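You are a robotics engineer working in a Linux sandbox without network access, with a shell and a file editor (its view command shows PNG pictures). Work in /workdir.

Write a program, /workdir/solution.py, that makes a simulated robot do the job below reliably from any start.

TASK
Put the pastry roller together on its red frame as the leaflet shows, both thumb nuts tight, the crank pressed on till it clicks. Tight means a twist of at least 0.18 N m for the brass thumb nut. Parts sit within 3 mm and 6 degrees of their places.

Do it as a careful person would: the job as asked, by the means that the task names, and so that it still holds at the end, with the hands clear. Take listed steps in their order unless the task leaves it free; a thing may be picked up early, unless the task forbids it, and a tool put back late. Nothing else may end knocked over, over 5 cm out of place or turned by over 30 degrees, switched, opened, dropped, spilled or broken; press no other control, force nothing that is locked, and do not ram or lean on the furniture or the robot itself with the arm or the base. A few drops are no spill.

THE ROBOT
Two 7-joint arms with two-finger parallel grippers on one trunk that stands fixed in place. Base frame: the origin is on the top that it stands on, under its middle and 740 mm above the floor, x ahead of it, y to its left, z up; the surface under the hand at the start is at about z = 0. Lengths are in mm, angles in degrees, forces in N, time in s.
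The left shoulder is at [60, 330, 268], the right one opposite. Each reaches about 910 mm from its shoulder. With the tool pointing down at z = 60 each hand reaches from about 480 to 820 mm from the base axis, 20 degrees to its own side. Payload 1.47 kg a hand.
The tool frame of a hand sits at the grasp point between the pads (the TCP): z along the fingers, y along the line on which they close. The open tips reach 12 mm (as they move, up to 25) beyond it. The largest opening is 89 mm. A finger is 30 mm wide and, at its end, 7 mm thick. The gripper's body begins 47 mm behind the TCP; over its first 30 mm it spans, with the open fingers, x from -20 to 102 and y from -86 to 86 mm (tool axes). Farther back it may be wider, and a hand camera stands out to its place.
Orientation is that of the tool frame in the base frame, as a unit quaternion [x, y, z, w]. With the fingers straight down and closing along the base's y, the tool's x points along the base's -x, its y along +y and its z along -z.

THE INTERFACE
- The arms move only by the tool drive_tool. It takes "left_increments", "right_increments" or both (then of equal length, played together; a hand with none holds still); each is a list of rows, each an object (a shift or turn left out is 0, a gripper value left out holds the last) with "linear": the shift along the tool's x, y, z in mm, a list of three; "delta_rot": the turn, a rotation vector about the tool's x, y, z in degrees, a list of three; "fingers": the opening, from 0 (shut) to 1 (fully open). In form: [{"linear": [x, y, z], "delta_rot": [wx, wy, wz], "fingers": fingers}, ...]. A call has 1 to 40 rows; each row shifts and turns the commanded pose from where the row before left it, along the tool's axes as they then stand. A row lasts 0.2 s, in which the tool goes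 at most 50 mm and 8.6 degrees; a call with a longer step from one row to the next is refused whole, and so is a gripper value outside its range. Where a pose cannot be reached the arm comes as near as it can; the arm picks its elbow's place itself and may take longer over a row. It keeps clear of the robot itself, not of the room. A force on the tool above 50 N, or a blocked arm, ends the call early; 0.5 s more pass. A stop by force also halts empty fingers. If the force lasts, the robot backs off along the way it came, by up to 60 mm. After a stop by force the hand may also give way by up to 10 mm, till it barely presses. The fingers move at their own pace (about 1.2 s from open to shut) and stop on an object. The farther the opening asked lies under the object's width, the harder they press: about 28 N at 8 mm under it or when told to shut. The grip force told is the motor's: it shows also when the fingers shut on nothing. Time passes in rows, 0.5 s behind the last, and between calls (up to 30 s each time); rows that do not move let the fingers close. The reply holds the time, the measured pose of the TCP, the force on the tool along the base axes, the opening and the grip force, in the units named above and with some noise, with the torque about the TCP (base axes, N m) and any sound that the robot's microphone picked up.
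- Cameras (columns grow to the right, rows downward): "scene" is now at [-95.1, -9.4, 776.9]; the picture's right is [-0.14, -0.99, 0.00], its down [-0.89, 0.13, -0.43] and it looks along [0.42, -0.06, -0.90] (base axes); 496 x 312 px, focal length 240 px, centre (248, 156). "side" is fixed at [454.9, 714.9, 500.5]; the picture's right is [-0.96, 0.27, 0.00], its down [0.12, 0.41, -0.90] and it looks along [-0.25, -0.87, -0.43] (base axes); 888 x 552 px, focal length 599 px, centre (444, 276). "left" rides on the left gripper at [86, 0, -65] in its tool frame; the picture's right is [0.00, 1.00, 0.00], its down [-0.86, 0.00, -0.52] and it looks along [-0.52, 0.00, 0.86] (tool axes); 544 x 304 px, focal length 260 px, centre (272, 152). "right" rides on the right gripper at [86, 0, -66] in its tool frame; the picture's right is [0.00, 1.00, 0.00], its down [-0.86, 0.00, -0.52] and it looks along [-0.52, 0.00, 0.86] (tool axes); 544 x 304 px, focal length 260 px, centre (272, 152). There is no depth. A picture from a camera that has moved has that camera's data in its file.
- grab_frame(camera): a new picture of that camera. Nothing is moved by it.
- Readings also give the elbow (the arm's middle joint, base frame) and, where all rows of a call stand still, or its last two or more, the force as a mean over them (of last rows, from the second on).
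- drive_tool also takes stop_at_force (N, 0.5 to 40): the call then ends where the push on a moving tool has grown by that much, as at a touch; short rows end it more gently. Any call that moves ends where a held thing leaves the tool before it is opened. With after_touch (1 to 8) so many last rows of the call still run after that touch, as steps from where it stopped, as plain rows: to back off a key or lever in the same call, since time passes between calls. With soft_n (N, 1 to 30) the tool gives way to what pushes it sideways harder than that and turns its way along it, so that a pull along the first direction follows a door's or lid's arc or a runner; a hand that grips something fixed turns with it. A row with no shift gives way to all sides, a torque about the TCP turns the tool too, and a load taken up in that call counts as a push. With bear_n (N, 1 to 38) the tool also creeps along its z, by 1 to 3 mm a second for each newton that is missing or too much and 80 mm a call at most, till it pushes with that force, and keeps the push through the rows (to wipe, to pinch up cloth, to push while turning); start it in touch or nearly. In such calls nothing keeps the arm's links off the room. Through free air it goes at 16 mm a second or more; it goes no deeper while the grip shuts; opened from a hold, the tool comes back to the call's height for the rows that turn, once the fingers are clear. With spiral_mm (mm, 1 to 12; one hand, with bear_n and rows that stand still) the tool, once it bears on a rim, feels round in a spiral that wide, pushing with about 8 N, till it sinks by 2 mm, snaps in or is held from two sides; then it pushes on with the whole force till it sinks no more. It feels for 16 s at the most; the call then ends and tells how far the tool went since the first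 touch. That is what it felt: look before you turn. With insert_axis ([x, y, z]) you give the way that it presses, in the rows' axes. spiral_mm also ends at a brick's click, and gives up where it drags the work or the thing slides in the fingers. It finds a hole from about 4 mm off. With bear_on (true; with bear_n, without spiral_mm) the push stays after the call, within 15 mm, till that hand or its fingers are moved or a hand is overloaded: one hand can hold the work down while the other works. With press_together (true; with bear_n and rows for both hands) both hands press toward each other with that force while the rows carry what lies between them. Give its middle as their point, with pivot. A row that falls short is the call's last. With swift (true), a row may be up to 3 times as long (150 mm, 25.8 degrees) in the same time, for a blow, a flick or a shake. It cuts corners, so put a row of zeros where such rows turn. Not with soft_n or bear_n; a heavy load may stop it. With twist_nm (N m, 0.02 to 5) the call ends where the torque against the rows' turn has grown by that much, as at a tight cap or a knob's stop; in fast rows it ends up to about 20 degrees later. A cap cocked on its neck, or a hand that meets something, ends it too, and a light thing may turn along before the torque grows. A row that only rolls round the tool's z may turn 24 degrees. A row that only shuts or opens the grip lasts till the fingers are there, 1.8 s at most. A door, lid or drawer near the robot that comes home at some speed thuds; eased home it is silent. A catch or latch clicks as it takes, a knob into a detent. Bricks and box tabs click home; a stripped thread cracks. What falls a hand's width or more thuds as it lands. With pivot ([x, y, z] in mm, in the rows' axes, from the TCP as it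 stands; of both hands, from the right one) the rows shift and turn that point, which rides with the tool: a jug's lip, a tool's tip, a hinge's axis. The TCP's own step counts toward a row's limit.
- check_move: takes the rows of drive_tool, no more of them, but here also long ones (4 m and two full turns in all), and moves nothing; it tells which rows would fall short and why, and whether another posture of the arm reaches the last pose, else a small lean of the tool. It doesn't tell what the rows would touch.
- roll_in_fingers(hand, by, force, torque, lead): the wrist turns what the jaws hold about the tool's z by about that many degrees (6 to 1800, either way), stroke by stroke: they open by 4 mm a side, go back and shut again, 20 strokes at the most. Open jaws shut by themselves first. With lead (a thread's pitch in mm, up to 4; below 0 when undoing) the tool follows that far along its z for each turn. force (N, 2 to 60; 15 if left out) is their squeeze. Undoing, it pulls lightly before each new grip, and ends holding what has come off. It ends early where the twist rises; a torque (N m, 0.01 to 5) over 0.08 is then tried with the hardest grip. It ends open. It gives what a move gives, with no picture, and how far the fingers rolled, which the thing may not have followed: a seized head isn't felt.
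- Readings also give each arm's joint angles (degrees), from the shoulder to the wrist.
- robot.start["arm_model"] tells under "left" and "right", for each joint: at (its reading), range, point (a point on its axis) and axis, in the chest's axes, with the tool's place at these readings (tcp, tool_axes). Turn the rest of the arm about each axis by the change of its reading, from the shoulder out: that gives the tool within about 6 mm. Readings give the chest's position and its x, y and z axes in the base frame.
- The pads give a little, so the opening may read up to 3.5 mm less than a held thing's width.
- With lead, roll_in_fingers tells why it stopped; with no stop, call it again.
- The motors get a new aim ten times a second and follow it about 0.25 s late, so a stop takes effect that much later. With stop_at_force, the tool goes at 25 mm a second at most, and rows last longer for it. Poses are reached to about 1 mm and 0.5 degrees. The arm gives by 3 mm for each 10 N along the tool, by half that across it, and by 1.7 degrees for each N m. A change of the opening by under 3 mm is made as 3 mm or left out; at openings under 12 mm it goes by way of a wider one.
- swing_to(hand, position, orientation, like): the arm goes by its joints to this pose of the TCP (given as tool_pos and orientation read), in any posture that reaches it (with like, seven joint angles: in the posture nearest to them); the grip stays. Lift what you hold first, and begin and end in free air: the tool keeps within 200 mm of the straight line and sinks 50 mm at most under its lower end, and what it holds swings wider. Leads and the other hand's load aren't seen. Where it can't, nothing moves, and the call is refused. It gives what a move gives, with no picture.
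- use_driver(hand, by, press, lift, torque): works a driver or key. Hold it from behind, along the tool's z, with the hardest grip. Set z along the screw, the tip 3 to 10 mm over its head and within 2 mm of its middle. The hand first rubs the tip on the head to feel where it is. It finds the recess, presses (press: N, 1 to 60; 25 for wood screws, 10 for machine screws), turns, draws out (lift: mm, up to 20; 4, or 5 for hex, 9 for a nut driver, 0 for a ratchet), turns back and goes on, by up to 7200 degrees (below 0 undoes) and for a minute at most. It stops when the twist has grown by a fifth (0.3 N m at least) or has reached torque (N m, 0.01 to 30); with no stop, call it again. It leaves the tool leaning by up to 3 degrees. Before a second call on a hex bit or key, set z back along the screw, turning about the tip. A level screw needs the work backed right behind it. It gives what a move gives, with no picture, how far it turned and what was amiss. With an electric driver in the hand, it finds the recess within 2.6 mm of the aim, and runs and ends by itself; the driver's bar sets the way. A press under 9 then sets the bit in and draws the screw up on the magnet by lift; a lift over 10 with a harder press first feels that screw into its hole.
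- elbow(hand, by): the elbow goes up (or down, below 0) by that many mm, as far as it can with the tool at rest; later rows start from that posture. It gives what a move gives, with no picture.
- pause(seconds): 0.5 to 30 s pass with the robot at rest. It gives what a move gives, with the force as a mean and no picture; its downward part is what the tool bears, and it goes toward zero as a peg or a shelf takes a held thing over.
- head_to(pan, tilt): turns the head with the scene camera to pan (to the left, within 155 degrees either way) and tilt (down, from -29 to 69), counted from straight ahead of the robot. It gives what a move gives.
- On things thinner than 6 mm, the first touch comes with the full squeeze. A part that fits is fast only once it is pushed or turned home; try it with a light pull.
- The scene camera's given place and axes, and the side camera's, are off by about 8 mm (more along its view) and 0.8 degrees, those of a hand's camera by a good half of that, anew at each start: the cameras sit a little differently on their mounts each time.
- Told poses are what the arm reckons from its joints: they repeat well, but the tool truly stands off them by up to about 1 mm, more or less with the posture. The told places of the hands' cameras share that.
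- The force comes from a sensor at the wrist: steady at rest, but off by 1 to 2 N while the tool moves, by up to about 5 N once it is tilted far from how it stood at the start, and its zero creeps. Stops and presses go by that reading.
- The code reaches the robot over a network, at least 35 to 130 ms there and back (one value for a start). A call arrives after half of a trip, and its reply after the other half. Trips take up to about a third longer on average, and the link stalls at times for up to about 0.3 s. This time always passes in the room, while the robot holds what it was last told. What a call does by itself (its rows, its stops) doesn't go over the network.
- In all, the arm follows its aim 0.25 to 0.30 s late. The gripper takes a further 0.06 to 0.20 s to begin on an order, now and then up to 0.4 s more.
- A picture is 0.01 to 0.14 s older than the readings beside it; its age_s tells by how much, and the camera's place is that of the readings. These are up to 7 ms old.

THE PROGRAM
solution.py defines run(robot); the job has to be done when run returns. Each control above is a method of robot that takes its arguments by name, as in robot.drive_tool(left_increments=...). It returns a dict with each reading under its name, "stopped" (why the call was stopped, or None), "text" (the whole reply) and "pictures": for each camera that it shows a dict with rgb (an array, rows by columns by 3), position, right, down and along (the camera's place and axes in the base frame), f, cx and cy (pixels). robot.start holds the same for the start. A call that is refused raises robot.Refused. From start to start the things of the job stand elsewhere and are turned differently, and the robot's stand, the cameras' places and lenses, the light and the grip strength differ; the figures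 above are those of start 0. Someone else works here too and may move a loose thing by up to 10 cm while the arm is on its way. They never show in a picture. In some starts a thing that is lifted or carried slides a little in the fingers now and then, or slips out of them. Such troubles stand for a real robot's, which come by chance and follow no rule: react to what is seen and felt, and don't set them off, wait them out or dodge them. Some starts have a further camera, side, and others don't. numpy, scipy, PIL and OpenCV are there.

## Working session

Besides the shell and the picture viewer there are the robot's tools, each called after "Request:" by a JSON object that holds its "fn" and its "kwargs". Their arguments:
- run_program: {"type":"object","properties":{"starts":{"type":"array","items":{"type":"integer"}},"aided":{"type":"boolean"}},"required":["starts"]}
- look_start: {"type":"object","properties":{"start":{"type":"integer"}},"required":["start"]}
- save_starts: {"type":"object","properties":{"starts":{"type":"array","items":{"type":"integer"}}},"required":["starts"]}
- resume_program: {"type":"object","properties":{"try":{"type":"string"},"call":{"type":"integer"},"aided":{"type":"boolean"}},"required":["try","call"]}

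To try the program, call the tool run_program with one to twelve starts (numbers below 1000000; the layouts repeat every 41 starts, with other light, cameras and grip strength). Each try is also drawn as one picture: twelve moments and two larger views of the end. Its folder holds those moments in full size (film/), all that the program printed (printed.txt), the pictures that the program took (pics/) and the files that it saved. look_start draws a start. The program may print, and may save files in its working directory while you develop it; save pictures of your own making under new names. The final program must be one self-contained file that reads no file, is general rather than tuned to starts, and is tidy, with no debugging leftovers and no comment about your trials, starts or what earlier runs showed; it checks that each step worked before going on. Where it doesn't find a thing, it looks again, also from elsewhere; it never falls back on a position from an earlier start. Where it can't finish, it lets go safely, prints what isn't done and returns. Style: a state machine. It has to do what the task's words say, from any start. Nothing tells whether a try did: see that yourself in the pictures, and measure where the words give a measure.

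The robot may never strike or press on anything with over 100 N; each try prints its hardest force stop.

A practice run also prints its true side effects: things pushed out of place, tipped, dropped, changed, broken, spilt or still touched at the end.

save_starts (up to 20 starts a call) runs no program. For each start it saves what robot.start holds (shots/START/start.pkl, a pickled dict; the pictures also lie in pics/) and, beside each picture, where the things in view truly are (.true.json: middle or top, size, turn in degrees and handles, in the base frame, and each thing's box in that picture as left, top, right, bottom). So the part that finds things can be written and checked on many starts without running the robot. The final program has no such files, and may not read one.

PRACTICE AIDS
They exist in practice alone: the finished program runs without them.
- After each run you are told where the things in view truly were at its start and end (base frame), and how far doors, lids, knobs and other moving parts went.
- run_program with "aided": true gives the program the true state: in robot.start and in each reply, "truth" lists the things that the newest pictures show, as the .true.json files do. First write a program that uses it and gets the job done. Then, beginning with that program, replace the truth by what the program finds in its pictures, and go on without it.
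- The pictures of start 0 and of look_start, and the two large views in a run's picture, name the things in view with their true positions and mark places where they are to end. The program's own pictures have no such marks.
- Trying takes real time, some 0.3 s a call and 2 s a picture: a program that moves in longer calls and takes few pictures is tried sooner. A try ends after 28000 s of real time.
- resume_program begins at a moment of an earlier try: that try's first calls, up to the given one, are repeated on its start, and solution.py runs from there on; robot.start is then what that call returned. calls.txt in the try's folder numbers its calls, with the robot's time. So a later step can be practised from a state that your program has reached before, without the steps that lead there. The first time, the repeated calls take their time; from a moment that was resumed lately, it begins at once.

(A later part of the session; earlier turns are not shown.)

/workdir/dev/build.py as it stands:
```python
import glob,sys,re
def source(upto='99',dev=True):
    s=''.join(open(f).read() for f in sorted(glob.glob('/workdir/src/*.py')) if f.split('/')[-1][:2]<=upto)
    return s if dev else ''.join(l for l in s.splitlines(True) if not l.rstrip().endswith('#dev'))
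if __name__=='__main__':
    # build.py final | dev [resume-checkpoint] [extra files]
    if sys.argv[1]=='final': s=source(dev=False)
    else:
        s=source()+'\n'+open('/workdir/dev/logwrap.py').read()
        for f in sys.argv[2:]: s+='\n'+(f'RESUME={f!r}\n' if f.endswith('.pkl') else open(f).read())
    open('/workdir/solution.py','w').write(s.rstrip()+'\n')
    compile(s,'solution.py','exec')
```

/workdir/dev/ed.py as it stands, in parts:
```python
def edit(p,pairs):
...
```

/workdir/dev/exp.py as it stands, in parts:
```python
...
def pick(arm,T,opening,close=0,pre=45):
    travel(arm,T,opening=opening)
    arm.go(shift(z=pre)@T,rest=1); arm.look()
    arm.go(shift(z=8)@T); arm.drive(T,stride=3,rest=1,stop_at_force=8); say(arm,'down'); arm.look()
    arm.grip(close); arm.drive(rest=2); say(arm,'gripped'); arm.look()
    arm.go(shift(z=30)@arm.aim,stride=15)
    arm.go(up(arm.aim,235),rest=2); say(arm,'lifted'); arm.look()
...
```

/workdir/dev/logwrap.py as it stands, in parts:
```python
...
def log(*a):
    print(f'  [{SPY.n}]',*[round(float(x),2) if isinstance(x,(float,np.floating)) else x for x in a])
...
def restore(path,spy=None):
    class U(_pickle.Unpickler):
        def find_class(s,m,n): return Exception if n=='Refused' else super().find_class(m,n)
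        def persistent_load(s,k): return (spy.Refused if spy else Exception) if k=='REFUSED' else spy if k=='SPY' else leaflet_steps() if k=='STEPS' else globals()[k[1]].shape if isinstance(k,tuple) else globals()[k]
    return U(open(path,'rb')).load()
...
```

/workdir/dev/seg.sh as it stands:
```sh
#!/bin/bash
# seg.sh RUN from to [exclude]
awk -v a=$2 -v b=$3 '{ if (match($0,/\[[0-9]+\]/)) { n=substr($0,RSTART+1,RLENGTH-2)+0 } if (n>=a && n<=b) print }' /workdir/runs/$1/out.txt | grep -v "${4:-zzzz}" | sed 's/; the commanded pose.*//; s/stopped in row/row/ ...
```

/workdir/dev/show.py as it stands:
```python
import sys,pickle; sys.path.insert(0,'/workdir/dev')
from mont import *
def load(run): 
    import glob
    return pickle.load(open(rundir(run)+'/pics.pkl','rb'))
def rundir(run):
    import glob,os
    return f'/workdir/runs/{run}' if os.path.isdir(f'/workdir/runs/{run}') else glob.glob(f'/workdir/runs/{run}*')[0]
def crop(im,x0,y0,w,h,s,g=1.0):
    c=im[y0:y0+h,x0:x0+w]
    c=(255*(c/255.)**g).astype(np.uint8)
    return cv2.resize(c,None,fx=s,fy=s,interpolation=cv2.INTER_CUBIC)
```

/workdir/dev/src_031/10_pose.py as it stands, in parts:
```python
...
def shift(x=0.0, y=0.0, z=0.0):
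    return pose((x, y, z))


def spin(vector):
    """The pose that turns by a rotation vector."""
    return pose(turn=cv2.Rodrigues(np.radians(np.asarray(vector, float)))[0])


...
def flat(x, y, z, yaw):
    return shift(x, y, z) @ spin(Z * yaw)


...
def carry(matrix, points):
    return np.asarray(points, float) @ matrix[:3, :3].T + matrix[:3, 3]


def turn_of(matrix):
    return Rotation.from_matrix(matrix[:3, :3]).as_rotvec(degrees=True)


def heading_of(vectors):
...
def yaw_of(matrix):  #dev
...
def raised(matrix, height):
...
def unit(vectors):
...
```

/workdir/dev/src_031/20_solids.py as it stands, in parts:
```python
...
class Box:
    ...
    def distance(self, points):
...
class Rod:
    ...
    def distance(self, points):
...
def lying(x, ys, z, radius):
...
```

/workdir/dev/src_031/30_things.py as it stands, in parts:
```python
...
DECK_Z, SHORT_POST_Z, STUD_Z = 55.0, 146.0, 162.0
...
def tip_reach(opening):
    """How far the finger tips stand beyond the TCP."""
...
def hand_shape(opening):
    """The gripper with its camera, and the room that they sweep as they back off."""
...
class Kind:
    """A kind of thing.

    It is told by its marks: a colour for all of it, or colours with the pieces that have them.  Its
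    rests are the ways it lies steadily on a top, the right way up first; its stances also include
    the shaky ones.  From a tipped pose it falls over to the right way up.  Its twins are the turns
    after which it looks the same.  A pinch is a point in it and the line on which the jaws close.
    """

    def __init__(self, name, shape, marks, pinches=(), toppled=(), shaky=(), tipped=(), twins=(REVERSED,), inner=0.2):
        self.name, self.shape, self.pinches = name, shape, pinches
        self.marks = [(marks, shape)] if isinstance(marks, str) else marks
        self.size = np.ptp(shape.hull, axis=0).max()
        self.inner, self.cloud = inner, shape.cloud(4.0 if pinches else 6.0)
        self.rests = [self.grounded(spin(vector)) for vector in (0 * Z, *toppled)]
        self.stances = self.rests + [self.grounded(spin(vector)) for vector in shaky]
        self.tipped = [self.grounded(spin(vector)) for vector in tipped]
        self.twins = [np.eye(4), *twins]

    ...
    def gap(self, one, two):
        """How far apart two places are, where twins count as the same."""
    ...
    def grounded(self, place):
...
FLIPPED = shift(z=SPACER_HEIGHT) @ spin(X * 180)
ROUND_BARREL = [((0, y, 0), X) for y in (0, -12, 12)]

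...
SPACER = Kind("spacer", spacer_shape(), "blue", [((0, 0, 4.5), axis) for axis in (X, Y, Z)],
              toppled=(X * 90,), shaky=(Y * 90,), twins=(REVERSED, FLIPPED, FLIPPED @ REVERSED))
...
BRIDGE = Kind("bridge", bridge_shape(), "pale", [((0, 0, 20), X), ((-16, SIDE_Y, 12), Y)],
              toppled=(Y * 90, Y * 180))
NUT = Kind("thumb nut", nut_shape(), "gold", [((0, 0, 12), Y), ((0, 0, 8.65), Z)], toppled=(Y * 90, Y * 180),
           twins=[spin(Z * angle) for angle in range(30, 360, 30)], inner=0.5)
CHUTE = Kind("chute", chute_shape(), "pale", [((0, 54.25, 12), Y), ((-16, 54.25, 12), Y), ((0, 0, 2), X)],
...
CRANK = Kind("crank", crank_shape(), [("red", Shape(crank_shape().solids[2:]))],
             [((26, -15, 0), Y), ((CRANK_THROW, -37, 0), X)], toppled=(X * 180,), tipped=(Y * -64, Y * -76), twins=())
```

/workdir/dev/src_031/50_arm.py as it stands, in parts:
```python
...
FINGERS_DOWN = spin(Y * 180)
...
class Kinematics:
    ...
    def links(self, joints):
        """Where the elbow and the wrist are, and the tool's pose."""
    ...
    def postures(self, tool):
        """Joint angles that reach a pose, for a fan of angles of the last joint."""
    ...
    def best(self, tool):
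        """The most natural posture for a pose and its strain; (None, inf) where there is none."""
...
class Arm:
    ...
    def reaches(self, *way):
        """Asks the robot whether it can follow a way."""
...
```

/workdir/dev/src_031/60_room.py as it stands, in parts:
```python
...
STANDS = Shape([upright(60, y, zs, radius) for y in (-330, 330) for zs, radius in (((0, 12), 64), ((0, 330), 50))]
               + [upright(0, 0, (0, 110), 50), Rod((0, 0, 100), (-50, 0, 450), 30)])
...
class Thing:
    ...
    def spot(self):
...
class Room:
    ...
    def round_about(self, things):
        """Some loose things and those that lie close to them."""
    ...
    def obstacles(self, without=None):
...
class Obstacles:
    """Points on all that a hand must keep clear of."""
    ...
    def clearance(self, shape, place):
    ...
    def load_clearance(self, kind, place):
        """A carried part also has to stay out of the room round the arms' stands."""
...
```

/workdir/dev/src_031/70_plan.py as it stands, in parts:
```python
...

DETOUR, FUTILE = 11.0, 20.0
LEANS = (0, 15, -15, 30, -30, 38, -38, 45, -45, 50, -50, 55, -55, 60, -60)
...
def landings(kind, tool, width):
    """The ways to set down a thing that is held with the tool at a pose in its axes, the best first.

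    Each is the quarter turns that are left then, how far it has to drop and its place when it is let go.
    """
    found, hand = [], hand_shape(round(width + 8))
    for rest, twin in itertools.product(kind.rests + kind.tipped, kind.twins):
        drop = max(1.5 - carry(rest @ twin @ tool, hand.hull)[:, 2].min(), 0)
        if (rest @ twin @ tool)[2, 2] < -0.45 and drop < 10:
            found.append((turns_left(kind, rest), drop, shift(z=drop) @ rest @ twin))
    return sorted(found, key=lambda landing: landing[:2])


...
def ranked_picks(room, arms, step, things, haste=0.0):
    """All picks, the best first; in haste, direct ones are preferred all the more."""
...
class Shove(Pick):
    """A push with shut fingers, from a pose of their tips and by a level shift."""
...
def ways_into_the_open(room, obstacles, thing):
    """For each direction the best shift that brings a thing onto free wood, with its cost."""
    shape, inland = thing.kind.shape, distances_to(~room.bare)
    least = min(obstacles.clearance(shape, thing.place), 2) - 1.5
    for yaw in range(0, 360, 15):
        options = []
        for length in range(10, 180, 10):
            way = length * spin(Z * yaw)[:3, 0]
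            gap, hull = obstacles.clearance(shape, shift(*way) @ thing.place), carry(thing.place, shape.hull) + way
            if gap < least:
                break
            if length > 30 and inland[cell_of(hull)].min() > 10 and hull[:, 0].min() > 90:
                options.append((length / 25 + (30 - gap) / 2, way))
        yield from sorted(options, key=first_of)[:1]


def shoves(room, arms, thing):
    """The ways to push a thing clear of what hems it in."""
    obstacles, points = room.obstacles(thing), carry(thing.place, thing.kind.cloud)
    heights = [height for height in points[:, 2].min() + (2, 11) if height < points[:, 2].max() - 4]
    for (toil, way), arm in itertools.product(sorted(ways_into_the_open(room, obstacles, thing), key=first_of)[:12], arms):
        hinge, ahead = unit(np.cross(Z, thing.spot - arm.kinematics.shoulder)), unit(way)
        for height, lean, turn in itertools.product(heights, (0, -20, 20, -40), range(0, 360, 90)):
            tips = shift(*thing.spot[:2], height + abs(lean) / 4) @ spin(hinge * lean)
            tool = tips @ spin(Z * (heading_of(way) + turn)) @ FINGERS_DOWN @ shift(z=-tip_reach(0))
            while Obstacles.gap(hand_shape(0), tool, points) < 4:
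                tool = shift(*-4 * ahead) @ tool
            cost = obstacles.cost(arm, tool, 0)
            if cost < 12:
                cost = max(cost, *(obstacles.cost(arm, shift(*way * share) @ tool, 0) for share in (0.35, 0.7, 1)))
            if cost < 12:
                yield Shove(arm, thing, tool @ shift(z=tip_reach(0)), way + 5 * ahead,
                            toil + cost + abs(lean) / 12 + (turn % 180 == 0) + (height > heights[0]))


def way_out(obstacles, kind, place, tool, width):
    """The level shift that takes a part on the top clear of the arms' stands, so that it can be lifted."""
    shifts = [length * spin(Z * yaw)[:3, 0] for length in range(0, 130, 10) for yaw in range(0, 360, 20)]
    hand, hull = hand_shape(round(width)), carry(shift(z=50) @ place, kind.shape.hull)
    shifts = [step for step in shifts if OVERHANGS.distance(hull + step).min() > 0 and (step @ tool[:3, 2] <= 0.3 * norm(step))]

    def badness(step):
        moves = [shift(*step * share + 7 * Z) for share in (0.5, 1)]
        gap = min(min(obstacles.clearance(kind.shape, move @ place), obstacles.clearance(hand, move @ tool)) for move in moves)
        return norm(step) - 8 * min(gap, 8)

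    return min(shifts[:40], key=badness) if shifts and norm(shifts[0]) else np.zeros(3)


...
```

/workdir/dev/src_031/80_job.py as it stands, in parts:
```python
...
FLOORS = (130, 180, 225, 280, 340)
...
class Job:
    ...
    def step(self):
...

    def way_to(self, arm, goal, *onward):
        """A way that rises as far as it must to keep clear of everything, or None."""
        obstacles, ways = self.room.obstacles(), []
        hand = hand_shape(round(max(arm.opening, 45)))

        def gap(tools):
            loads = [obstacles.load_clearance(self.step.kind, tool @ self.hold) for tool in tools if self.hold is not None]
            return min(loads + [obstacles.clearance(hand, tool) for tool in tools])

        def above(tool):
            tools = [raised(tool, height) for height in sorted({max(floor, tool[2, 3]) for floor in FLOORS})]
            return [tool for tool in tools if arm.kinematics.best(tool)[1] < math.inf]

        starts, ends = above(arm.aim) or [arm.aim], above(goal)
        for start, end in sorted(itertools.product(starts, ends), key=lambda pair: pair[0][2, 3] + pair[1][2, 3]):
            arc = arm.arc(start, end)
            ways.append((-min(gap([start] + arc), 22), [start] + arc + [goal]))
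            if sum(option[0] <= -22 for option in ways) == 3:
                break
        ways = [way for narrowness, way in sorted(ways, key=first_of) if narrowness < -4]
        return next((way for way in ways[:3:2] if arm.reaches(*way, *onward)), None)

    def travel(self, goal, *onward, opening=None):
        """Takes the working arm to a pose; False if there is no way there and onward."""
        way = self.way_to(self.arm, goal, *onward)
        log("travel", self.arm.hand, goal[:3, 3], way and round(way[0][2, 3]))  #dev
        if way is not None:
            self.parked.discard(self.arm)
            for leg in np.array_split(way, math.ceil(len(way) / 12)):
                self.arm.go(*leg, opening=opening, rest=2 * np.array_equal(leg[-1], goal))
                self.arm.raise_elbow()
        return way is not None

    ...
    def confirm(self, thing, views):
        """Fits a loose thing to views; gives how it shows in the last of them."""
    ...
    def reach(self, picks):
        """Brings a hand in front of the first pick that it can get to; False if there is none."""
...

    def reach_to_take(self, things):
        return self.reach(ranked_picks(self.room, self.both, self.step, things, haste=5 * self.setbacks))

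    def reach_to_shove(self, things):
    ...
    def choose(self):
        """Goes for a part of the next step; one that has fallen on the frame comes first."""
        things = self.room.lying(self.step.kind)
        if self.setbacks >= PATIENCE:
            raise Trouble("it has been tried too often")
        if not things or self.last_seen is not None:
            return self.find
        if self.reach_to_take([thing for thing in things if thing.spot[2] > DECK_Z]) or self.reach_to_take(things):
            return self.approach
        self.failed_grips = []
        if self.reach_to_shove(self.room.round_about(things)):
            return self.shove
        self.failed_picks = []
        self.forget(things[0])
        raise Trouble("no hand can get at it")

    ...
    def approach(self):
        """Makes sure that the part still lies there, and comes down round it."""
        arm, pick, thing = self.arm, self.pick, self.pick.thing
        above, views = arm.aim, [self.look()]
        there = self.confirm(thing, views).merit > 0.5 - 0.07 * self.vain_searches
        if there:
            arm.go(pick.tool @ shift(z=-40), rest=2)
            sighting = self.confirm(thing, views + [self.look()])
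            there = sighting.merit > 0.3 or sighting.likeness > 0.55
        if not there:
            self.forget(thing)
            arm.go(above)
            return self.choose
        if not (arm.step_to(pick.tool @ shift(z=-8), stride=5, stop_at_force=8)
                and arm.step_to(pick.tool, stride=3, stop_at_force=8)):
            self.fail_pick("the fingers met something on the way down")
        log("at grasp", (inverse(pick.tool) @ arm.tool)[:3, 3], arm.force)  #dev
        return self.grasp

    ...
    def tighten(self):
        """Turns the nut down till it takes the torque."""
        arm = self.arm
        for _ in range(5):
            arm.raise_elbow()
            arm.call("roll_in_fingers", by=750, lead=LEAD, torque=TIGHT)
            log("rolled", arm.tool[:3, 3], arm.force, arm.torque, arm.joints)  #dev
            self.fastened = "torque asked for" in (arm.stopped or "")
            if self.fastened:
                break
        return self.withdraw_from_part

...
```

```bash
cd /workdir && dev/seg.sh 032_start68 270 420 "sighting\|review" 230 | head -90; python3 -c "
import pickle; print(pickle.load(open('/workdir/dev/frames.pkl','rb')))"
```

```text
 [270] sink 13.37 [0.28 0.49] [-1.9 -3.2 1.8] [-0.02 0.05 0.05] True
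[272] t=420 == withdraw_from_part (left spacer)
[274] t=422 == inspect (left spacer)
 [275] on frame -0.02 [-0.45 0.02 -0.02 0.01 0.05 0.17] [0.6 0.74 0.74 0.95 0.17]
[275] t=422 == choose (right spacer)
 [275] try right spacer False left 106.03 [ 213.29 -328.3 4.5 ] [ 0. 0. -1.] 32.0 
 [276] check: left hand would fall short: row 7, 8, 9 (row 7: the arm would meet the other arm; short by 5.0 mm and 1.0 degrees; no clear posture reaches the last pose from here; it does with the tool turned by [-7
 [277] check: left hand would fall short: row 7, 8, 9 (row 7: the arm would meet the other arm; short by 4.0 mm and 0.0 degrees; no clear posture reaches the last pose from here; it does with the tool turned by [-7
 [277] travel left [ 213.29 -328.3 131.5 ] None
 [277] try right spacer False left 111.86 [ 213.29 -328.3 4.5 ] [ 0.24 -0.44 -0.87] 64.5 
 [278] check: left hand would fall short: row 17, 18, 19, 20, 21 (row 17: the arm would meet the other arm; short by 13.0 mm and 7.0 degrees; no clear posture reaches the last pose from here; it does with the tool 
 [279] check: left hand would fall short: row 16, 17, 18, 19, 20, 21 (row 16: the arm would meet the other arm; short by 3.0 mm and 2.0 degrees; no clear posture reaches the last pose from here; it does with the to
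 [279] travel left [ 188.74 -283.81 118.48] None
 [279] try right spacer False left 111.86 [ 213.29 -328.3 4.5 ] [ 0.24 -0.44 -0.87] 64.5 
 [280] check: left hand would fall short: row 10, 11, 12 (row 10: the arm would meet the other arm; short by 26.0 mm and 7.0 degrees; no clear posture reaches the last pose from here; it does with the tool turned b
 [281] check: left hand would fall short: row 10, 11, 12 (row 10: the arm would meet the other arm; short by 22.0 mm and 7.0 degrees; no clear posture reaches the last pose from here; it does with the tool turned b
 [281] travel left [ 188.74 -283.81 118.48] None
right spacer: no hand can get at it
[281] t=422 == recover (right spacer)
[282] t=431 == choose (right spacer)
[282] t=431 == find (right spacer)
 [285] travel right [ 228.99 -328.3 216. ] 330
 [288] travel right [ 213.29 -312.6 216. ] 216
 [291] TEXT right hand out of reach, approached as far as the arm can: row 1
 [292] stray blue [ 212. -329. 10.] 39
 [293] travel right [ 185.82 -260.01 216. ] 215
 [296] TEXT right hand out of reach, approached as far as the arm can: row 1
 [298] travel right [ 170.12 -244.31 216. ] 216
 [301] stray blue [ 207.06 -331.76 10. ] 28
 [302] travel right [ 355.82 -260.03 271. ] 280
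 [306] travel right [ 340.12 -244.33 271. ] 271
 [309] TEXT right hand out of reach, approached as far as the arm can: row 1
 [310] on frame -2.51 [-0.1 -0.01 -2.51 -0.17 -0.04 0.37] [0.26 0.34 0.5 0.71 0. ]
 [310] stray blue [ 215. -327.5 10. ] 34
 [311] travel right [ 170.1 -515.71 216. ] 272
 [316] travel right [ 185.8 -500.01 216. ] 216
 [318] TEXT right hand out of reach, approached as far as the arm can: row 1
 [320] TEXT right hand out of reach, approached as far as the arm can: row 1
[321] t=506 == choose (right spacer)
 [321] try right spacer False left 124.02 [ 213.88 -330.29 7.75] [-0. -0. -1.] 27.0 
 [322] travel right [ 300. -700. 330.] 216
 [324] check: left hand would fall short: row 24, 25, 26 (row 24: the arm would meet the other arm; short by 11.0 mm and 2.0 degrees; no clear posture reaches the last pose from here; it does with the tool turned b
 [325] check: left hand would fall short: row 24, 25, 26 (row 24: the arm would meet the other arm; short by 9.0 mm and 1.0 degrees; no clear posture reaches the last pose from here; it does with the tool turned by
 [325] travel left [ 213.88 -330.29 131.42] None
 [325] try right spacer False left 133.32 [ 213.88 -330.29 7.75] [ 0.24 -0.44 -0.87] 64.5 
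 [326] check: left hand would fall short: row 18, 19, 20 (row 18: the arm would meet the other arm; short by 64.0 mm and 6.0 degrees; no clear posture reaches the last pose from here; it does with the tool turned b
 [327] check: left hand would fall short: row 18, 19, 20 (row 18: the arm would meet the other arm; short by 67.0 mm and 6.0 degrees; no clear posture reaches the last pose from here; it does with the tool turned b
 [327] travel left [ 188.25 -283.32 118.48] None
 [327] try right spacer False left 140.28 [ 213.88 -330.29 7.75] [ 0.24 -0.44 -0.87] 64.5 
 [328] check: left hand would fall short: row 21, 22, 23, 24 (row 21: the arm would meet the other arm; short by 12.0 mm and 3.0 degrees; no clear posture reaches the last pose from here; it does with the tool turn
 [329] check: left hand would fall short: row 19, 20, 21, 22 (row 19: the arm would meet the other arm; short by 6.0 mm and 2.0 degrees; no clear posture reaches the last pose from here; it does with the tool turne
 [329] travel left [ 183.27 -274.2 118.48] None
right spacer: no hand can get at it
[329] t=511 == recover (right spacer)
[329] t=511 == choose (right spacer)
[329] t=511 == find (right spacer)
 [330] travel right [ 229.58 -330.29 216. ] 330
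 [333] travel right [ 213.88 -345.99 216. ] 216
 [335] TEXT right hand out of reach, approached as far as the arm can: row 1
 [337] stray blue [ 212. -329. 10.] 39
 [338] travel right [ 185.82 -260.01 216. ] 216
 [342] travel right [ 170.12 -244.31 216. ] 216
 [345] stray blue [ 211.84 -328.9 10. ] 38
 [346] travel right [ 355.82 -260.03 271. ] 280
 [350] travel right [ 340.12 -244.33 271. ] 271
 [353] on frame -2.7 [ 0.06 -0.13 -2.7 -0.25 -0.05 0.23] [0.27 0.36 0.49 0.69 0. ]
 [353] stray blue [ 213. -328.5 10. ] 31
 [354] travel right [ 170.1 -515.71 216. ] 271
 [359] travel right [ 185.8 -500.01 216. ] 216
 [361] TEXT right hand out of reach, approached as far as the arm can: row 1
 [364] travel right [ 445.82 -260.03 216. ] 216
 [367] travel right [ 430.12 -275.73 216. ] 216
 [371] travel right [ 445.8 -500.03 216. ] 216
 [375] travel right [ 430.1 -484.33 216. ] 216
 [379] travel right [ 185.79 -640.01 216. ] 216
 [383] travel right [ 170.09 -655.71 216. ] 216
 [387] travel right [185.84 -20.01 216. ] 216
 [389] TEXT right hand out of reach, approached as far as the arm can: row 1
 [391] TEXT right hand out of reach, approached as far as the arm can: row 1
 [393] travel right [170.14 -4.31 216. ] 216
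 [397] travel right [ 430.09 -655.73 216. ] 216
 [402] travel right [ 445.79 -640.03 216. ] 216
 [406] travel right [430.14 -4.33 216. ] 216
 [410] travel right [445.84 -20.03 216. ] 216
 [414] travel right [154.46 119.99 216. ] 216
 [419] check: right hand would fall short: row 6, 7, 8, 9, 10, 11, 12, 13, 14, 15, 16, 17, 18, 19, 20, 21, 22, 23, 24 (row 6: the arm would meet the other arm; short by 1.0 mm and 8.0 degrees; another posture of th
 [420] check: right hand would fall short: row 6, 7, 8, 9, 10, 11, 12, 13, 14, 15, 16, 17, 18, 19, 20, 21, 22, 23, 24 (row 6: the arm would meet the other arm; short by 1.0 mm and 8.0 degrees; another posture of th
 [420] travel right [185.86 119.99 216. ] None
{0: (290.0, -60.0, 0), 1: (340.0, -10.0, 0), 2: (340.0, -260.0, 0), 4: (340.0, -60.0, 0), 5: (340.0, -110.0, 0), 6: (340.0, -60.0, 0), 7: (340.0, -60.0, 0), 8: (340.0, -10.0, 0), 3: (340.0, -360.0, 0), 11: (340.0, -260.0, 0), 12: (340.0, -60.0, 0), 14: (290.0, -10.0, 0), 9: (340.0, -60.0, 0), 15: (340.0, -60.0, 0), 16: (340.0, -60.0, 0), 17: (340.0, -60.0, 0), 19: (340.0, -160.0, 0), 20: (290.0, -60.0, 0), 21: (340.0, -60.0, 0), 23: (290.0, -60.0, 0), 24: (290.0, -10.0, 0), 25: (290.0, -10.0, 0), 26: (340.0, -260.0, 0), 28: (340.0, -160.0, 0), 29: (340.0, -260.0, 0), 31: (290.0, -10.0, 0), 32: (340.0, -60.0, 0), 33: (340.0, -60.0, 0), 34: (290.0, -60.0, 0), 35: (340.0, -110.0, 0), 36: (290.0, -110.0, 0), 37: (340.0, -260.0, 0), 38: (340.0, -260.0, 0), 39: (340.0, -110.0, 0), 22: (340.0, -260.0, 0), 27: (340.0, -260.0, 0)}
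```

```bash
cd /workdir && cat > dev/t_a.py <<'E'
exec(open('/workdir/dev/lab.py').read())
job=restore('/workdir/runs/032_start63/cp/0528_choose.pkl')
for h,a in job.arms.items():
    e,w,t=a.kinematics.links(a.joints); print(h,a.joints,'elbow',e,'wrist',w,'tool',t[:3,3],t[:3,2],t[:3,0])
print(job.room.frame[:3,3])
E
python3 dev/t_a.py; grep -h "meet the" runs/03[12]_*/out.txt | sed 's/.*(row [0-9]*: //; s/; short.*//' | sort | uniq -c; for r in runs/03[12]_* runs/029_*; do echo $r $(grep -c "meet the" $r/out.txt); done
```

```text
left [-15.9 -43.3   0.2 136.3   0.1  86.9  14.5] elbow [-96.56 285.14 517.24] wrist [236.56 378.97 576.71] tool [310.08 399.88 330.04] [ 0.  0. -1.] [0.86 0.5  0.  ]
right [ 66.5  36.1  18.5 111.8 -38.9  92.7 166.8] elbow [ 129.5  -128.25  475.41] wrist [121.57 129.46 237.01] tool [225.96 -13.99  49.37] [ 0.44 -0.75 -0.5 ] [ 0.26 -0.43  0.87]
[ 340.21 -260.09    0.  ]
    280 the arm would meet the other arm
      8 the arm would meet the robot's body
runs/031_start25 0
runs/031_start26 2
runs/031_start28 0
runs/031_start29 0
runs/031_start31 0
runs/031_start32 2
runs/031_start33 2
runs/031_start34 0
runs/032_start35 0
runs/032_start36 0
runs/032_start37 16
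runs/032_start38 12
runs/032_start39 0
runs/032_start60 1
runs/032_start63 208
runs/032_start68 45
runs/029_start15 0
runs/029_start16 2
runs/029_start17 0
runs/029_start19 0
runs/029_start20 60
runs/029_start21 0
runs/029_start23 5
runs/029_start24 0
```

```bash
cd /workdir && cat > dev/t_b.py <<'E'
exec(open('/workdir/dev/lab.py').read())
job=restore('/workdir/runs/032_start68/cp/0275_choose.pkl')
room=job.room; th=room.lying(SPACER)[0]; print(th.spot,yaw_of(th.place))
ob=room.obstacles(th); arm=job.arms['right']
for lean in (0,15,30,-15):
  for ly in ((0,) if lean==0 else (0,60,90,-60,-90)):
    line=''
    for yaw in range(0,360,20):
        tool=shift(*th.spot[:2],2)@spin(spin(Z*ly)[:3,1]*lean)@spin(Z*yaw)@FINGERS_DOWN@shift(z=-tip_reach(30))
        j,s=arm.kinematics.best(tool)
        g=ob.clearance(hand_shape(30),tool)
        line+=f' {"--" if j is None else "%2.0f"%s}/{g:3.0f}'
    print(f'{lean:3d} {ly:3d}',line)
print('       ',''.join(f'{y:7d}' for y in range(0,360,20)))
E
python3 dev/t_b.py
```

```text
[ 213.29 -328.3     4.5 ] 28.888368563962306
  0   0  --/ -7 --/  1 --/ 10 --/  7 --/  6 --/  1 --/  2 --/  9 --/  9 --/ -5 --/-14 --/  1 --/  7 --/  6 --/  1 --/  2 --/  9 --/  4
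 15   0   7/  1  5/-10  3/-11  3/ -4  3/-10  3/-10  3/-13  3/ -7  3/ -9  3/-15  3/-15  3/ -8  3/ -4  3/-10  3/-10  3/-13  3/ -7  5/ -9
 15  60  --/ -7 --/ -7 --/  5 --/ -7 --/ -4 --/-13 --/ -8 --/ -2 --/-14 --/ -8 --/ -5 --/ -6 --/ -8 --/ -4 --/-13 --/ -8 --/ -2 --/  1
 15  90  --/ -7 --/ -6 --/  7 --/  3 --/ -3 --/ -3 --/ -2 --/  7 --/ -3 --/ -9 --/ -3 --/ -2 --/ -3 --/ -3 --/ -3 --/ -2 --/  7 --/  5
 15 -60  --/  4 --/ 11 --/ 12 --/ 10 --/ -4 --/ -4 --/  0 --/  2 --/ 12 --/ -9 --/-15 --/-14 --/  4 --/ -4 --/ -4 --/  0 --/  2 --/  5
 15 -90  --/ -7 --/  6 --/ 25 --/ 17 --/  4 --/  4 --/  9 --/ 11 --/ 21 --/ -2 --/ -3 --/-13 --/ 13 --/  4 --/  4 --/  9 --/  7 --/ -6
 30   0   5/-19  2/-17  1/-19  0/-25  0/-24  0/-24  0/-23  0/-19  0/-19  0/-19  0/-17  0/-19  0/-25  0/-24  0/-24  0/-23  1/-19  2/-19
 30  60   2/ -6  3/ -8  5/-13  4/-10  2/-15  1/-15  1/-15  1/-13  1/-15  1/-16  1/-17  1/-16  1/-16  1/-15  1/-15  1/-15  1/-10  1/-13
 30  90   4/ -8  4/ -8  5/ -3  7/ -1 --/ -3  5/ -6  4/ -3  4/  7  4/-11  4/ -8  4/-10  4/-17  4/ -4  4/ -3  4/ -6  4/ -3  4/  7  4/  3
 30 -60   2/ 17  2/ 21  2/ 18  2/ 15  2/  3  2/-10  2/ -6  2/  1  2/  9  2/ -5  2/-16  2/-15  2/-15  2/  3  2/-10  4/ -6  5/  1  3/  9
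 30 -90   5/  3  5/ 17  5/ 19  5/ 11  5/  4  5/  1  5/  7  5/  5  5/  6  5/  7  5/  1  5/  2  5/  7  6/ 12 --/  6  8/  7  6/  5  5/ -3
-15   0  --/-24 --/-24 --/-24 --/-24 --/-24 --/-24 --/-24 --/-24 --/-24 --/-24 --/-24 --/-24 --/-24 --/-24 --/-24 --/-24 --/-24 --/-24
-15  60  --/-18 --/ -3 --/ 15 --/ 18 --/ 13 --/ 13 --/ 18 --/ 13 --/ 15 --/  6 --/ -4 --/ -4 --/ 18 --/ 13 --/ 13 --/ 11 --/-16 --/-23
-15  90  --/ -7 --/  6 --/ 25 --/ 17 --/  4 --/  4 --/  9 --/ 11 --/ 21 --/ -2 --/ -3 --/-13 --/ 13 --/  4 --/  4 --/  9 --/  7 --/ -6
-15 -60  --/-16 --/-23 --/-15 --/  9 --/  9 --/  7 --/  9 --/ 14 --/  8 --/-13 --/ -3 --/  9 --/  9 --/  9 --/  7 --/  9 --/ 14 --/  0
-15 -90  --/ -7 --/ -6 --/  7 --/  3 --/ -3 --/ -3 --/ -2 --/  7 --/ -3 --/ -9 --/ -3 --/ -2 --/ -3 --/ -3 --/ -3 --/ -2 --/  7 --/  5
              0     20     40     60     80    100    120    140    160    180    200    220    240    260    280    300    320    340
```

```bash
cd /workdir && python3 - <<'E'
exec(open('/workdir/dev/ed.py').read())
edit('30_things.py',[
('''the shaky ones.  From a tipped pose it falls over to the right way up.  Its twins are the turns
    after which it looks the same.  A pinch is a point in it and the line on which the jaws close.''',
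'''the shaky ones.  Its twins are the turns after which it looks the same.  A pinch is a point in
    it and the line on which the jaws close.'''),
('toppled=(), shaky=(), tipped=(), twins','toppled=(), shaky=(), twins'),
('''        self.tipped = [self.grounded(spin(vector)) for vector in tipped]
''',''),
('''ROUND_BARREL =''','''HANDLE_UP = turn_of(spin(Y * 14) @ spin(X * -90))
ROUND_BARREL ='''),
('toppled=(X * 180,), tipped=(Y * -64, Y * -76), twins=())','toppled=(X * 180, HANDLE_UP), twins=())'),
('''((0, 0, 8.65), Z)], toppled=(Y * 90, Y * 180),
           twins''','''((0, 0, 8.65), Z)],
           toppled=(Y * 51, Y * 90, Y * 180), twins'''),
('''toppled=(Y * 90, Y * 180))
NUT''','''toppled=(Y * 90, Y * 180), shaky=(Y * 25,))
NUT'''),
])
edit('70_plan.py',[
('kind.rests + kind.tipped','kind.rests'),
(('def shoves(','def way_out('),'''def pushing_poses(obstacles, arm, thing, way, height):
    """Poses of a shut hand behind a thing from which it can push it along a way, with their costs.

    The hand leans no more than it has to.
    """
    points, found = carry(thing.place, thing.kind.cloud), []
    for lean, slopes in ((0, [0]), (20, range(0, 360, 90)), (33, range(0, 360, 30))):
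        for slope, turn in itertools.product(slopes, range(0, 360, 90)) if not found else ():
            hinge = spin(Z * slope)[:3, :3] @ unit(np.cross(Z, thing.spot - arm.kinematics.shoulder))
            tips = shift(*thing.spot[:2], height + lean / 4) @ spin(hinge * lean) @ spin(Z * (heading_of(way) + turn))
            tool = tips @ FINGERS_DOWN @ shift(z=-tip_reach(0))
            if obstacles.cost(arm, shift(*way / 3) @ tool, 0) < 12:
                while Obstacles.gap(hand_shape(0), tool, points) < 4:
                    tool = shift(*-4 * unit(way)) @ tool
                cost = max(obstacles.cost(arm, shift(*way * share) @ tool, 0) for share in (0, 0.35, 0.7, 1))
                found += [(cost + lean / 12 + (turn % 180 == 0), tool)] * int(cost < 12)
    return found


def shoves(room, arms, thing):
    """The ways to push a thing clear of what hems it in."""
    obstacles, points = room.obstacles(thing), carry(thing.place, thing.kind.cloud)
    heights = [height for height in points[:, 2].min() + (2, 11) if height < points[:, 2].max() - 4]
    ways = sorted(ways_into_the_open(room, obstacles, thing), key=first_of)[:12]
    for (toil, way), arm, height in itertools.product(ways, arms, heights):
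        for cost, tool in pushing_poses(obstacles, arm, thing, way, height):
            yield Shove(arm, thing, tool @ shift(z=tip_reach(0)), way + 5 * unit(way),
                        toil + cost + (height > heights[0]))


'''),
])
E
cat > dev/t_b2.py <<'E'
exec(open('/workdir/dev/lab.py').read())
job=restore('/workdir/runs/032_start68/cp/0275_choose.pkl')
room=job.room; th=room.lying(SPACER)[0]; print(th.spot,yaw_of(th.place))
t=time.time(); S=sorted(shoves(room,job.both,th),key=lambda s:s.cost); print(len(S),time.time()-t)
for s in S[:12]: print(s.arm.hand,round(s.cost,1),s.way,s.tool[:3,3],s.tool[:3,2],s.tool[:3,0])
print([(round(a,1),w[:2]) for a,w in sorted(ways_into_the_open(room,room.obstacles(th),th),key=first_of)])
E
python3 dev/t_b2.py
```

```text
[ 213.29 -328.3     4.5 ] 28.888368563962306
14 6.5610032081604
right 9.3 [ -0. -45.   0.] [ 220.1  -307.79   30.82] [-0.28  0.47 -0.84] [-0.96 -0.07  0.28]
right 10.9 [-22.5  -38.97   0.  ] [ 233.44 -307.02   30.82] [-0.01  0.54 -0.84] [ 0.87 -0.42 -0.28]
right 11.8 [-43.47  11.65   0.  ] [ 239.42 -344.97   30.82] [-0.28  0.47 -0.84] [-0.32 -0.87 -0.38]
right 12.4 [ 47.5  -82.27   0.  ] [ 208.1  -319.     30.82] [-0.28  0.47 -0.84] [-0.87 -0.5   0.01]
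right 12.4 [-43.47  11.65   0.  ] [ 239.42 -344.97   30.82] [-0.28  0.47 -0.84] [ 0.91 -0.16 -0.39]
right 12.7 [-38.97  22.5    0.  ] [ 233.96 -347.79   30.82] [-0.28  0.47 -0.84] [-0.54 -0.8  -0.27]
right 13.0 [ 0. 45.  0.] [ 220.1  -355.79   30.82] [-0.28  0.47 -0.84] [-0.96 -0.07  0.28]
right 13.0 [ 11.65 -43.47   0.  ] [ 212.85 -312.74   30.82] [-0.28  0.47 -0.84] [-0.94 -0.3   0.15]
right 14.4 [-38.97  22.5    0.  ] [ 233.96 -347.79   30.82] [-0.28  0.47 -0.84] [ 0.79 -0.38 -0.47]
right 14.7 [-45.   0.   0.] [ 248.1  -339.79   30.82] [-0.28  0.47 -0.84] [-0.96 -0.07  0.28]
right 15.3 [-45.   0.   0.] [ 249.44 -341.66   30.82] [-0.01  0.54 -0.84] [0.   0.84 0.54]
right 16.4 [-43.47  11.65   0.  ] [ 239.42 -344.97   30.82] [-0.28  0.47 -0.84] [-0.91  0.16  0.39]
[(np.float64(1.6), array([-28.28, -28.28])), (np.float64(1.6), array([-20.  , -34.64])), (np.float64(1.7), array([-10.35, -38.64])), (np.float64(3.3), array([ -0., -40.])), (np.float64(3.7), array([-34.64, -20.  ])), (np.float64(6.8), array([-38.64, -10.35])), (np.float64(6.8), array([-38.64,  10.35])), (np.float64(7.5), array([-40.,   0.])), (np.float64(7.9), array([ 45.  , -77.94])), (np.float64(8.0), array([-34.64,  20.  ])), (np.float64(8.4), array([ 0., 40.])), (np.float64(8.4), array([ 10.35, -38.64])), (np.float64(8.4), array([10.35, 38.64])), (np.float64(9.8), array([-28.28,  28.28])), (np.float64(10.0), array([-10.35,  38.64])), (np.float64(10.6), array([-20.  ,  34.64])), (np.float64(13.3), array([20.  , 34.64]))]
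```

```bash
cd /workdir && cat > dev/t_b3.py <<'E'
exec(open('/workdir/dev/lab.py').read())
job=restore('/workdir/runs/032_start68/cp/0275_choose.pkl')
arm=job.arms['right']; room=job.room; th=room.lying(SPACER)[0]
for r in range(130,260,10):
    print(r,[ '%.1f'%min(arm.kinematics.best(flat(60+r,-330,z,yaw)@FINGERS_DOWN)[1] for yaw in (0,90,180,270)) for z in (25,130)])
P=th.place.copy()
for dy in range(0,200,20):
    th.place=shift(0,-dy,0)@P
    p=next(ranked_picks(room,job.both,job.step,[th]),None)
    print(dy,p and (p.arm.hand,p.direct,round(p.cost,1)))
E
python3 dev/t_b3.py
```

```text
130 ['inf', 'inf']
140 ['inf', 'inf']
150 ['inf', 'inf']
160 ['inf', 'inf']
170 ['inf', 'inf']
180 ['inf', '3.0']
190 ['inf', '2.7']
200 ['inf', '2.3']
210 ['inf', '2.0']
220 ['4.4', '1.6']
230 ['3.1', '1.3']
240 ['2.6', '1.1']
250 ['2.2', '0.8']
0 ('left', False, np.float64(106.0))
20 ('left', False, np.float64(108.3))
40 ('right', False, np.float64(16.5))
60 ('right', False, np.float64(20.0))
80 ('left', False, np.float64(207.4))
100 None
120 ('right', False, np.float64(19.1))
140 None
160 ('right', False, np.float64(21.6))
180 ('right', False, np.float64(16.5))
```

```bash
cd /workdir && python3 - <<'E'
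exec(open('/workdir/dev/ed.py').read())
edit('70_plan.py',[
('''                options.append((length / 25 + (30 - gap) / 2, way))''',
'''                cramped = max(180 - STANDS.distance(thing.spot + way), 0)
                options.append((length / 25 + (30 - gap) / 2 + cramped / 6, way))'''),
('range(10, 180, 10)','range(10, 210, 10)'),
('DETOUR, FUTILE = 11.0, 20.0','DETOUR, FUTILE, HOPELESS = 11.0, 20.0, 50.0'),
])
edit('80_job.py',[
(('    def way_to(','    def travel('),'''    def ways_to(self, arm, goal, aside):
        """Ways that rise as far as they must to keep clear of everything, the best first.

        While they rise and sink they also move so far away from the other arm.
        """
        obstacles, ways = self.room.obstacles(), []
        hand = hand_shape(round(max(arm.opening, 45)))

        def gap(tools):
            loaded = [] if self.hold is None else tools
            return min([obstacles.load_clearance(self.step.kind, tool @ self.hold) for tool in loaded]
                       + [obstacles.clearance(hand, tool) for tool in tools])

        def above(tool):
            away = aside * unit((tool[:3, 3] - arm.kinematics.shoulder * (1, -1, 1)) * (1, 1, 0))
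            heights = sorted({max(floor, tool[2, 3]) for floor in FLOORS})
            tools = [shift(*away) @ raised(tool, height) for height in heights]
            return [tool for tool in tools if arm.kinematics.best(tool)[1] < math.inf]

        starts, ends = above(arm.aim) or [arm.aim], above(goal)
        for start, end in sorted(itertools.product(starts, ends), key=lambda pair: pair[0][2, 3] + pair[1][2, 3]):
            arc = [start] + arm.arc(start, end)
            ramps = [low + share * (high - low) for low, high in ((arm.aim, start), (goal, end)) for share in (0.3, 0.6)]
            ways.append((-min(gap(arc + ramps * (aside > 0)), 22), arc + [goal]))
            if sum(option[0] <= -22 for option in ways) == 3:
                break
        return [way for narrowness, way in sorted(ways, key=first_of) if narrowness < -4]

'''),
('''        way = self.way_to(self.arm, goal, *onward)
''','''        ways = (way for aside in (0, 70, 140) for way in self.ways_to(self.arm, goal, aside)[:3:2])
        way = next((way for way in ways if self.arm.reaches(*way, *onward)), None)
'''),
('''    def reach_to_take(self, things):
        return self.reach(ranked_picks(self.room, self.both, self.step, things, haste=5 * self.setbacks))
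''','''    def reach_to_take(self, things, limit=math.inf):
        picks = ranked_picks(self.room, self.both, self.step, things, haste=5 * self.setbacks)
        return self.reach(pick for pick in picks if pick.cost < limit)
'''),
('''        if self.reach_to_take([thing for thing in things if thing.spot[2] > DECK_Z]) or self.reach_to_take(things):
            return self.approach
        self.failed_grips = []
        if self.reach_to_shove(self.room.round_about(things)):
            return self.shove
''','''        on_frame = [thing for thing in things if thing.spot[2] > DECK_Z]
        if self.reach_to_take(on_frame) or self.reach_to_take(things, HOPELESS):
            return self.approach
        self.failed_grips = []
        if self.reach_to_shove(self.room.round_about(things)):
            return self.shove
        if self.reach_to_take(things):
            return self.approach
'''),
('''        there = self.confirm(thing, views).merit > 0.5 - 0.07 * self.vain_searches
''','''        sighting = self.confirm(thing, views)
        there = sighting.merit > 0.5 - 0.07 * self.vain_searches or sighting.likeness > 0.66
'''),
('''            self.fastened = "torque asked for" in (arm.stopped or "")
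            if self.fastened:
                break
''','''            if arm.stopped:
                break
        self.fastened = "torque asked for" in (arm.stopped or "")
'''),
])
E
python3 dev/t_b2.py; grep -h -A1 "TEXT.*roll" runs/031_*/out.txt | cut -c1-220 | sed 's/^ *\[[0-9]*\]//' | sed 's/[0-9.]\+/N/g' | sort | uniq -c | sort -rn | head; python3 - <<'E'
import pickle,glob,collections,re
c=collections.Counter()
for f in glob.glob('/workdir/runs/03[12]_*/log.pkl')+glob.glob('/workdir/runs/029_*/log.pkl'):
    for n,name,kw,rd,t in pickle.load(open(f,'rb')):
        if name=='roll_in_fingers': c[re.sub(r'[0-9.]+','N',str(rd['stopped']))]+=1
print(c)
E
```

```text
[ 213.29 -328.3     4.5 ] 28.888368563962306
15 6.343786239624023
right 23.6 [ -0. -45.   0.] [ 220.1  -307.79   30.82] [-0.28  0.47 -0.84] [-0.96 -0.07  0.28]
right 24.1 [ 19.41 -72.44   0.  ] [ 212.85 -312.74   30.82] [-0.28  0.47 -0.84] [-0.94 -0.3   0.15]
right 27.2 [ 0. 45.  0.] [ 220.1  -355.79   30.82] [-0.28  0.47 -0.84] [-0.96 -0.07  0.28]
right 27.4 [11.65 43.47  0.  ] [ 206.2  -368.7    30.82] [-0.01  0.54 -0.84] [ 0.97 -0.22 -0.15]
right 27.9 [11.65 43.47  0.  ] [ 214.92 -359.11   30.82] [-0.28  0.47 -0.84] [-0.91  0.16  0.39]
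right 28.7 [-22.5  -38.97   0.  ] [ 233.44 -307.02   30.82] [-0.01  0.54 -0.84] [ 0.87 -0.42 -0.28]
right 30.3 [-11.65  43.47   0.  ] [ 224.24 -355.24   30.82] [-0.28  0.47 -0.84] [-0.94 -0.3   0.15]
right 30.4 [22.5  38.97  0.  ] [ 199.44 -365.91   30.82] [-0.01  0.54 -0.84] [ 0.87 -0.42 -0.28]
right 30.6 [22.5  38.97  0.  ] [ 206.1  -364.04   30.82] [-0.28  0.47 -0.84] [-0.54 -0.8  -0.27]
right 31.0 [22.5  38.97  0.  ] [ 206.1  -364.04   30.82] [-0.28  0.47 -0.84] [ 0.79 -0.38 -0.47]
right 31.0 [11.65 43.47  0.  ] [ 207.23 -364.84   30.82] [-0.01  0.54 -0.84] [0.26 0.81 0.52]
right 31.8 [22.5  38.97  0.  ] [ 199.44 -365.91   30.82] [-0.01  0.54 -0.84] [0.5  0.73 0.47]
[(np.float64(9.9), array([  60.  , -103.92])), (np.float64(17.6), array([ -0., -40.])), (np.float64(17.8), array([-10.35, -38.64])), (np.float64(19.4), array([-20.  , -34.64])), (np.float64(19.5), array([ 18.12, -67.61])), (np.float64(21.0), array([-28.28, -28.28])), (np.float64(21.0), array([10.35, 38.64])), (np.float64(22.5), array([ 0., 40.])), (np.float64(24.4), array([-34.64, -20.  ])), (np.float64(24.4), array([20.  , 34.64])), (np.float64(26.0), array([-10.35,  38.64])), (np.float64(28.2), array([-20.  ,  34.64])), (np.float64(28.3), array([-38.64, -10.35])), (np.float64(28.3), array([-38.64,  10.35])), (np.float64(28.5), array([-34.64,  20.  ])), (np.float64(29.0), array([-28.28,  28.28])), (np.float64(29.3), array([-40.,   0.]))]
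     48  TEXT strokes: N
     48  TEXT fingers rolled: N
     47 --
Counter({'None': 59, 'the twist at the wrist rose to the torque asked for': 29, 'the jaws are shut, and hold nothing': 5})
```

```bash
cd /workdir && cat > dev/t_b4.py <<'E'
exec(open('/workdir/dev/lab.py').read())
job=restore('/workdir/runs/032_start68/cp/0275_choose.pkl')
arm=job.arms['right']; K=arm.kinematics
for r in (152,190,215):
  J=K.postures(flat(60+r,-330,25,29)@FINGERS_DOWN)
  room=np.minimum(J-K.limits[:,0],K.limits[:,1]-J).min(1)
  print(r,len(J),(room>0).sum())
  for j in J[room>0][::8]: print('  ',j.round(),K.links(j)[0].round(),K.links(j)[1].round(), round(abs(j[2]*np.sin(np.radians(j[1])))))
E
python3 dev/t_b4.py
```

```text
152 258 90
   [-101.  -74.   84.  176.  -97.  -75. -126.] [167. -66. 354.] [ 203. -405.  272.] 81
   [ -93.  -36.   72.  172. -118.  -39. -110.] [ 118. -175.  516.] [ 224. -405.  272.] 42
   [ -86.  -23.   67.  169. -132.  -29.  -94.] [ 102. -231.  545.] [ 244. -399.  272.] 26
   [ -79.  -16.   64.  166. -145.  -25.  -78.] [  96. -265.  556.] [ 262. -387.  272.] 17
   [ -70.  -10.   60.  164. -156.  -23.  -62.] [  94. -290.  561.] [ 276. -371.  272.] 11
   [ -52.   -6.   46.  163. -168.  -21.  -46.] [  93. -311.  563.] [ 285. -352.  272.] 5
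   [ 48.  -6. -43. 163. 169. -21. -14.] [  93. -347.  563.] [ 285. -310.  272.] 4
   [ 69. -10. -59. 164. 158. -22.   2.] [  94. -367.  561.] [ 277. -291.  272.] 10
   [ 79. -15. -64. 166. 146. -24.  18.] [  96. -391.  557.] [ 264. -274.  272.] 16
   [ 86. -22. -67. 169. 134. -28.  34.] [ 101. -424.  547.] [ 247. -262.  272.] 25
   [ 92. -34. -71. 172. 120. -37.  50.] [ 115. -476.  522.] [ 227. -255.  272.] 39
   [100. -63. -81. 175. 101. -64.  66.] [ 157. -575.  407.] [ 205. -254.  272.] 72
190 266 101
   [-131.  111.   84.  178.  -96.  111. -162.] [ -78. -569.  157.] [ 198. -386.  272.] 79
   [-101.  -36.   83.  164. -117.  -41. -106.] [ 143. -177.  509.] [ 267. -404.  272.] 49
   [-100.  -23.   84.  161. -131.  -31.  -90.] [ 130. -234.  541.] [ 287. -396.  272.] 32
   [-101.  -15.   89.  159. -145.  -26.  -74.] [ 126. -269.  552.] [ 304. -384.  272.] 22
   [  75.    9.  -83.  157. -158.  -24.  -58.] [ 124. -294.  556.] [ 316. -367.  272.] 13
   [  59.    4.  -63.  156. -170.  -23.  -42.] [ 124. -315.  558.] [ 324. -347.  272.] 5
   [-63.   5.  67. 156. 168. -23. -14.] [ 124. -348.  558.] [ 323. -310.  272.] 6
   [-75.  10.  84. 157. 156. -24.   2.] [ 124. -369.  556.] [ 315. -291.  272.] 14
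   [101. -15. -88. 159. 143. -26.  18.] [ 126. -395.  551.] [ 302. -274.  272.] 23
   [100. -24. -84. 162. 130. -31.  34.] [ 131. -432.  539.] [ 285. -262.  272.] 34
   [101. -39. -83. 165. 115. -43.  50.] [ 146. -493.  501.] [ 265. -255.  272.] 51
   [  36.  -43.  -63.  180.  -63.   43. -172.] [ -60. -477.  497.] [ 189. -376.  272.] 43
   [-44. -56.  74. 179.  74.  57. 108.] [ -74. -129.  442.] [ 194. -278.  272.] 62
215 270 131
   [-121.  103.   88.  173.  -93.  103. -158.] [ -44. -601.  200.] [ 227. -389.  272.] 86
   [-106.  -38.   89.  159. -115.  -43. -104.] [ 160. -173.  500.] [ 295. -403.  272.] 54
   [  71.   24.  -86.  156. -131.  -32.  -88.] [ 148. -232.  535.] [ 314. -395.  272.] 35
   [  66.   16.  -77.  154. -145.  -27.  -72.] [ 144. -269.  547.] [ 331. -382.  272.] 21
   [  54.   10.  -62.  152. -158.  -25.  -56.] [ 143. -295.  552.] [ 343. -365.  272.] 11
   [  29.    7.  -32.  151. -171.  -24.  -40.] [ 142. -316.  554.] [ 350. -345.  272.] 4
   [-41.   8.  45. 151. 166. -24. -12.] [ 142. -351.  553.] [ 348. -308.  272.] 6
   [-59.  12.  68. 152. 153. -26.   4.] [ 143. -374.  550.] [ 339. -289.  272.] 14
   [-68.  18.  81. 154. 140. -29.  20.] [ 145. -403.  544.] [ 325. -273.  272.] 25
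   [-73.  28.  89. 157. 126. -35.  36.] [ 151. -446.  527.] [ 307. -261.  272.] 41
   [106. -48. -88. 161. 109. -51.  52.] [ 170. -523.  466.] [ 287. -255.  272.] 65
   [  48.  -40.  -70.  175.  -65.   42. -168.] [ -21. -494.  503.] [ 218. -380.  272.] 45
   [-55. -56.  79. 174.  75.  57. 104.] [ -35. -107.  440.] [ 223. -274.  272.] 66
   [-36. -29.  54. 177.  50.  31. 120.] [  -9. -228.  539.] [ 210. -291.  272.] 26
   [-16. -23.  25. 179.  25.  24. 136.] [  -4. -289.  556.] [ 202. -310.  272.] 10
   [  1. -22.  -2. 180.  -2.  22. 152.] [  -3. -333.  559.] [ 199. -331.  272.] 1
   [ 18. -24. -29. 179. -28.  25. 168.] [  -4. -378.  555.] [ 202. -352.  272.] 12
```

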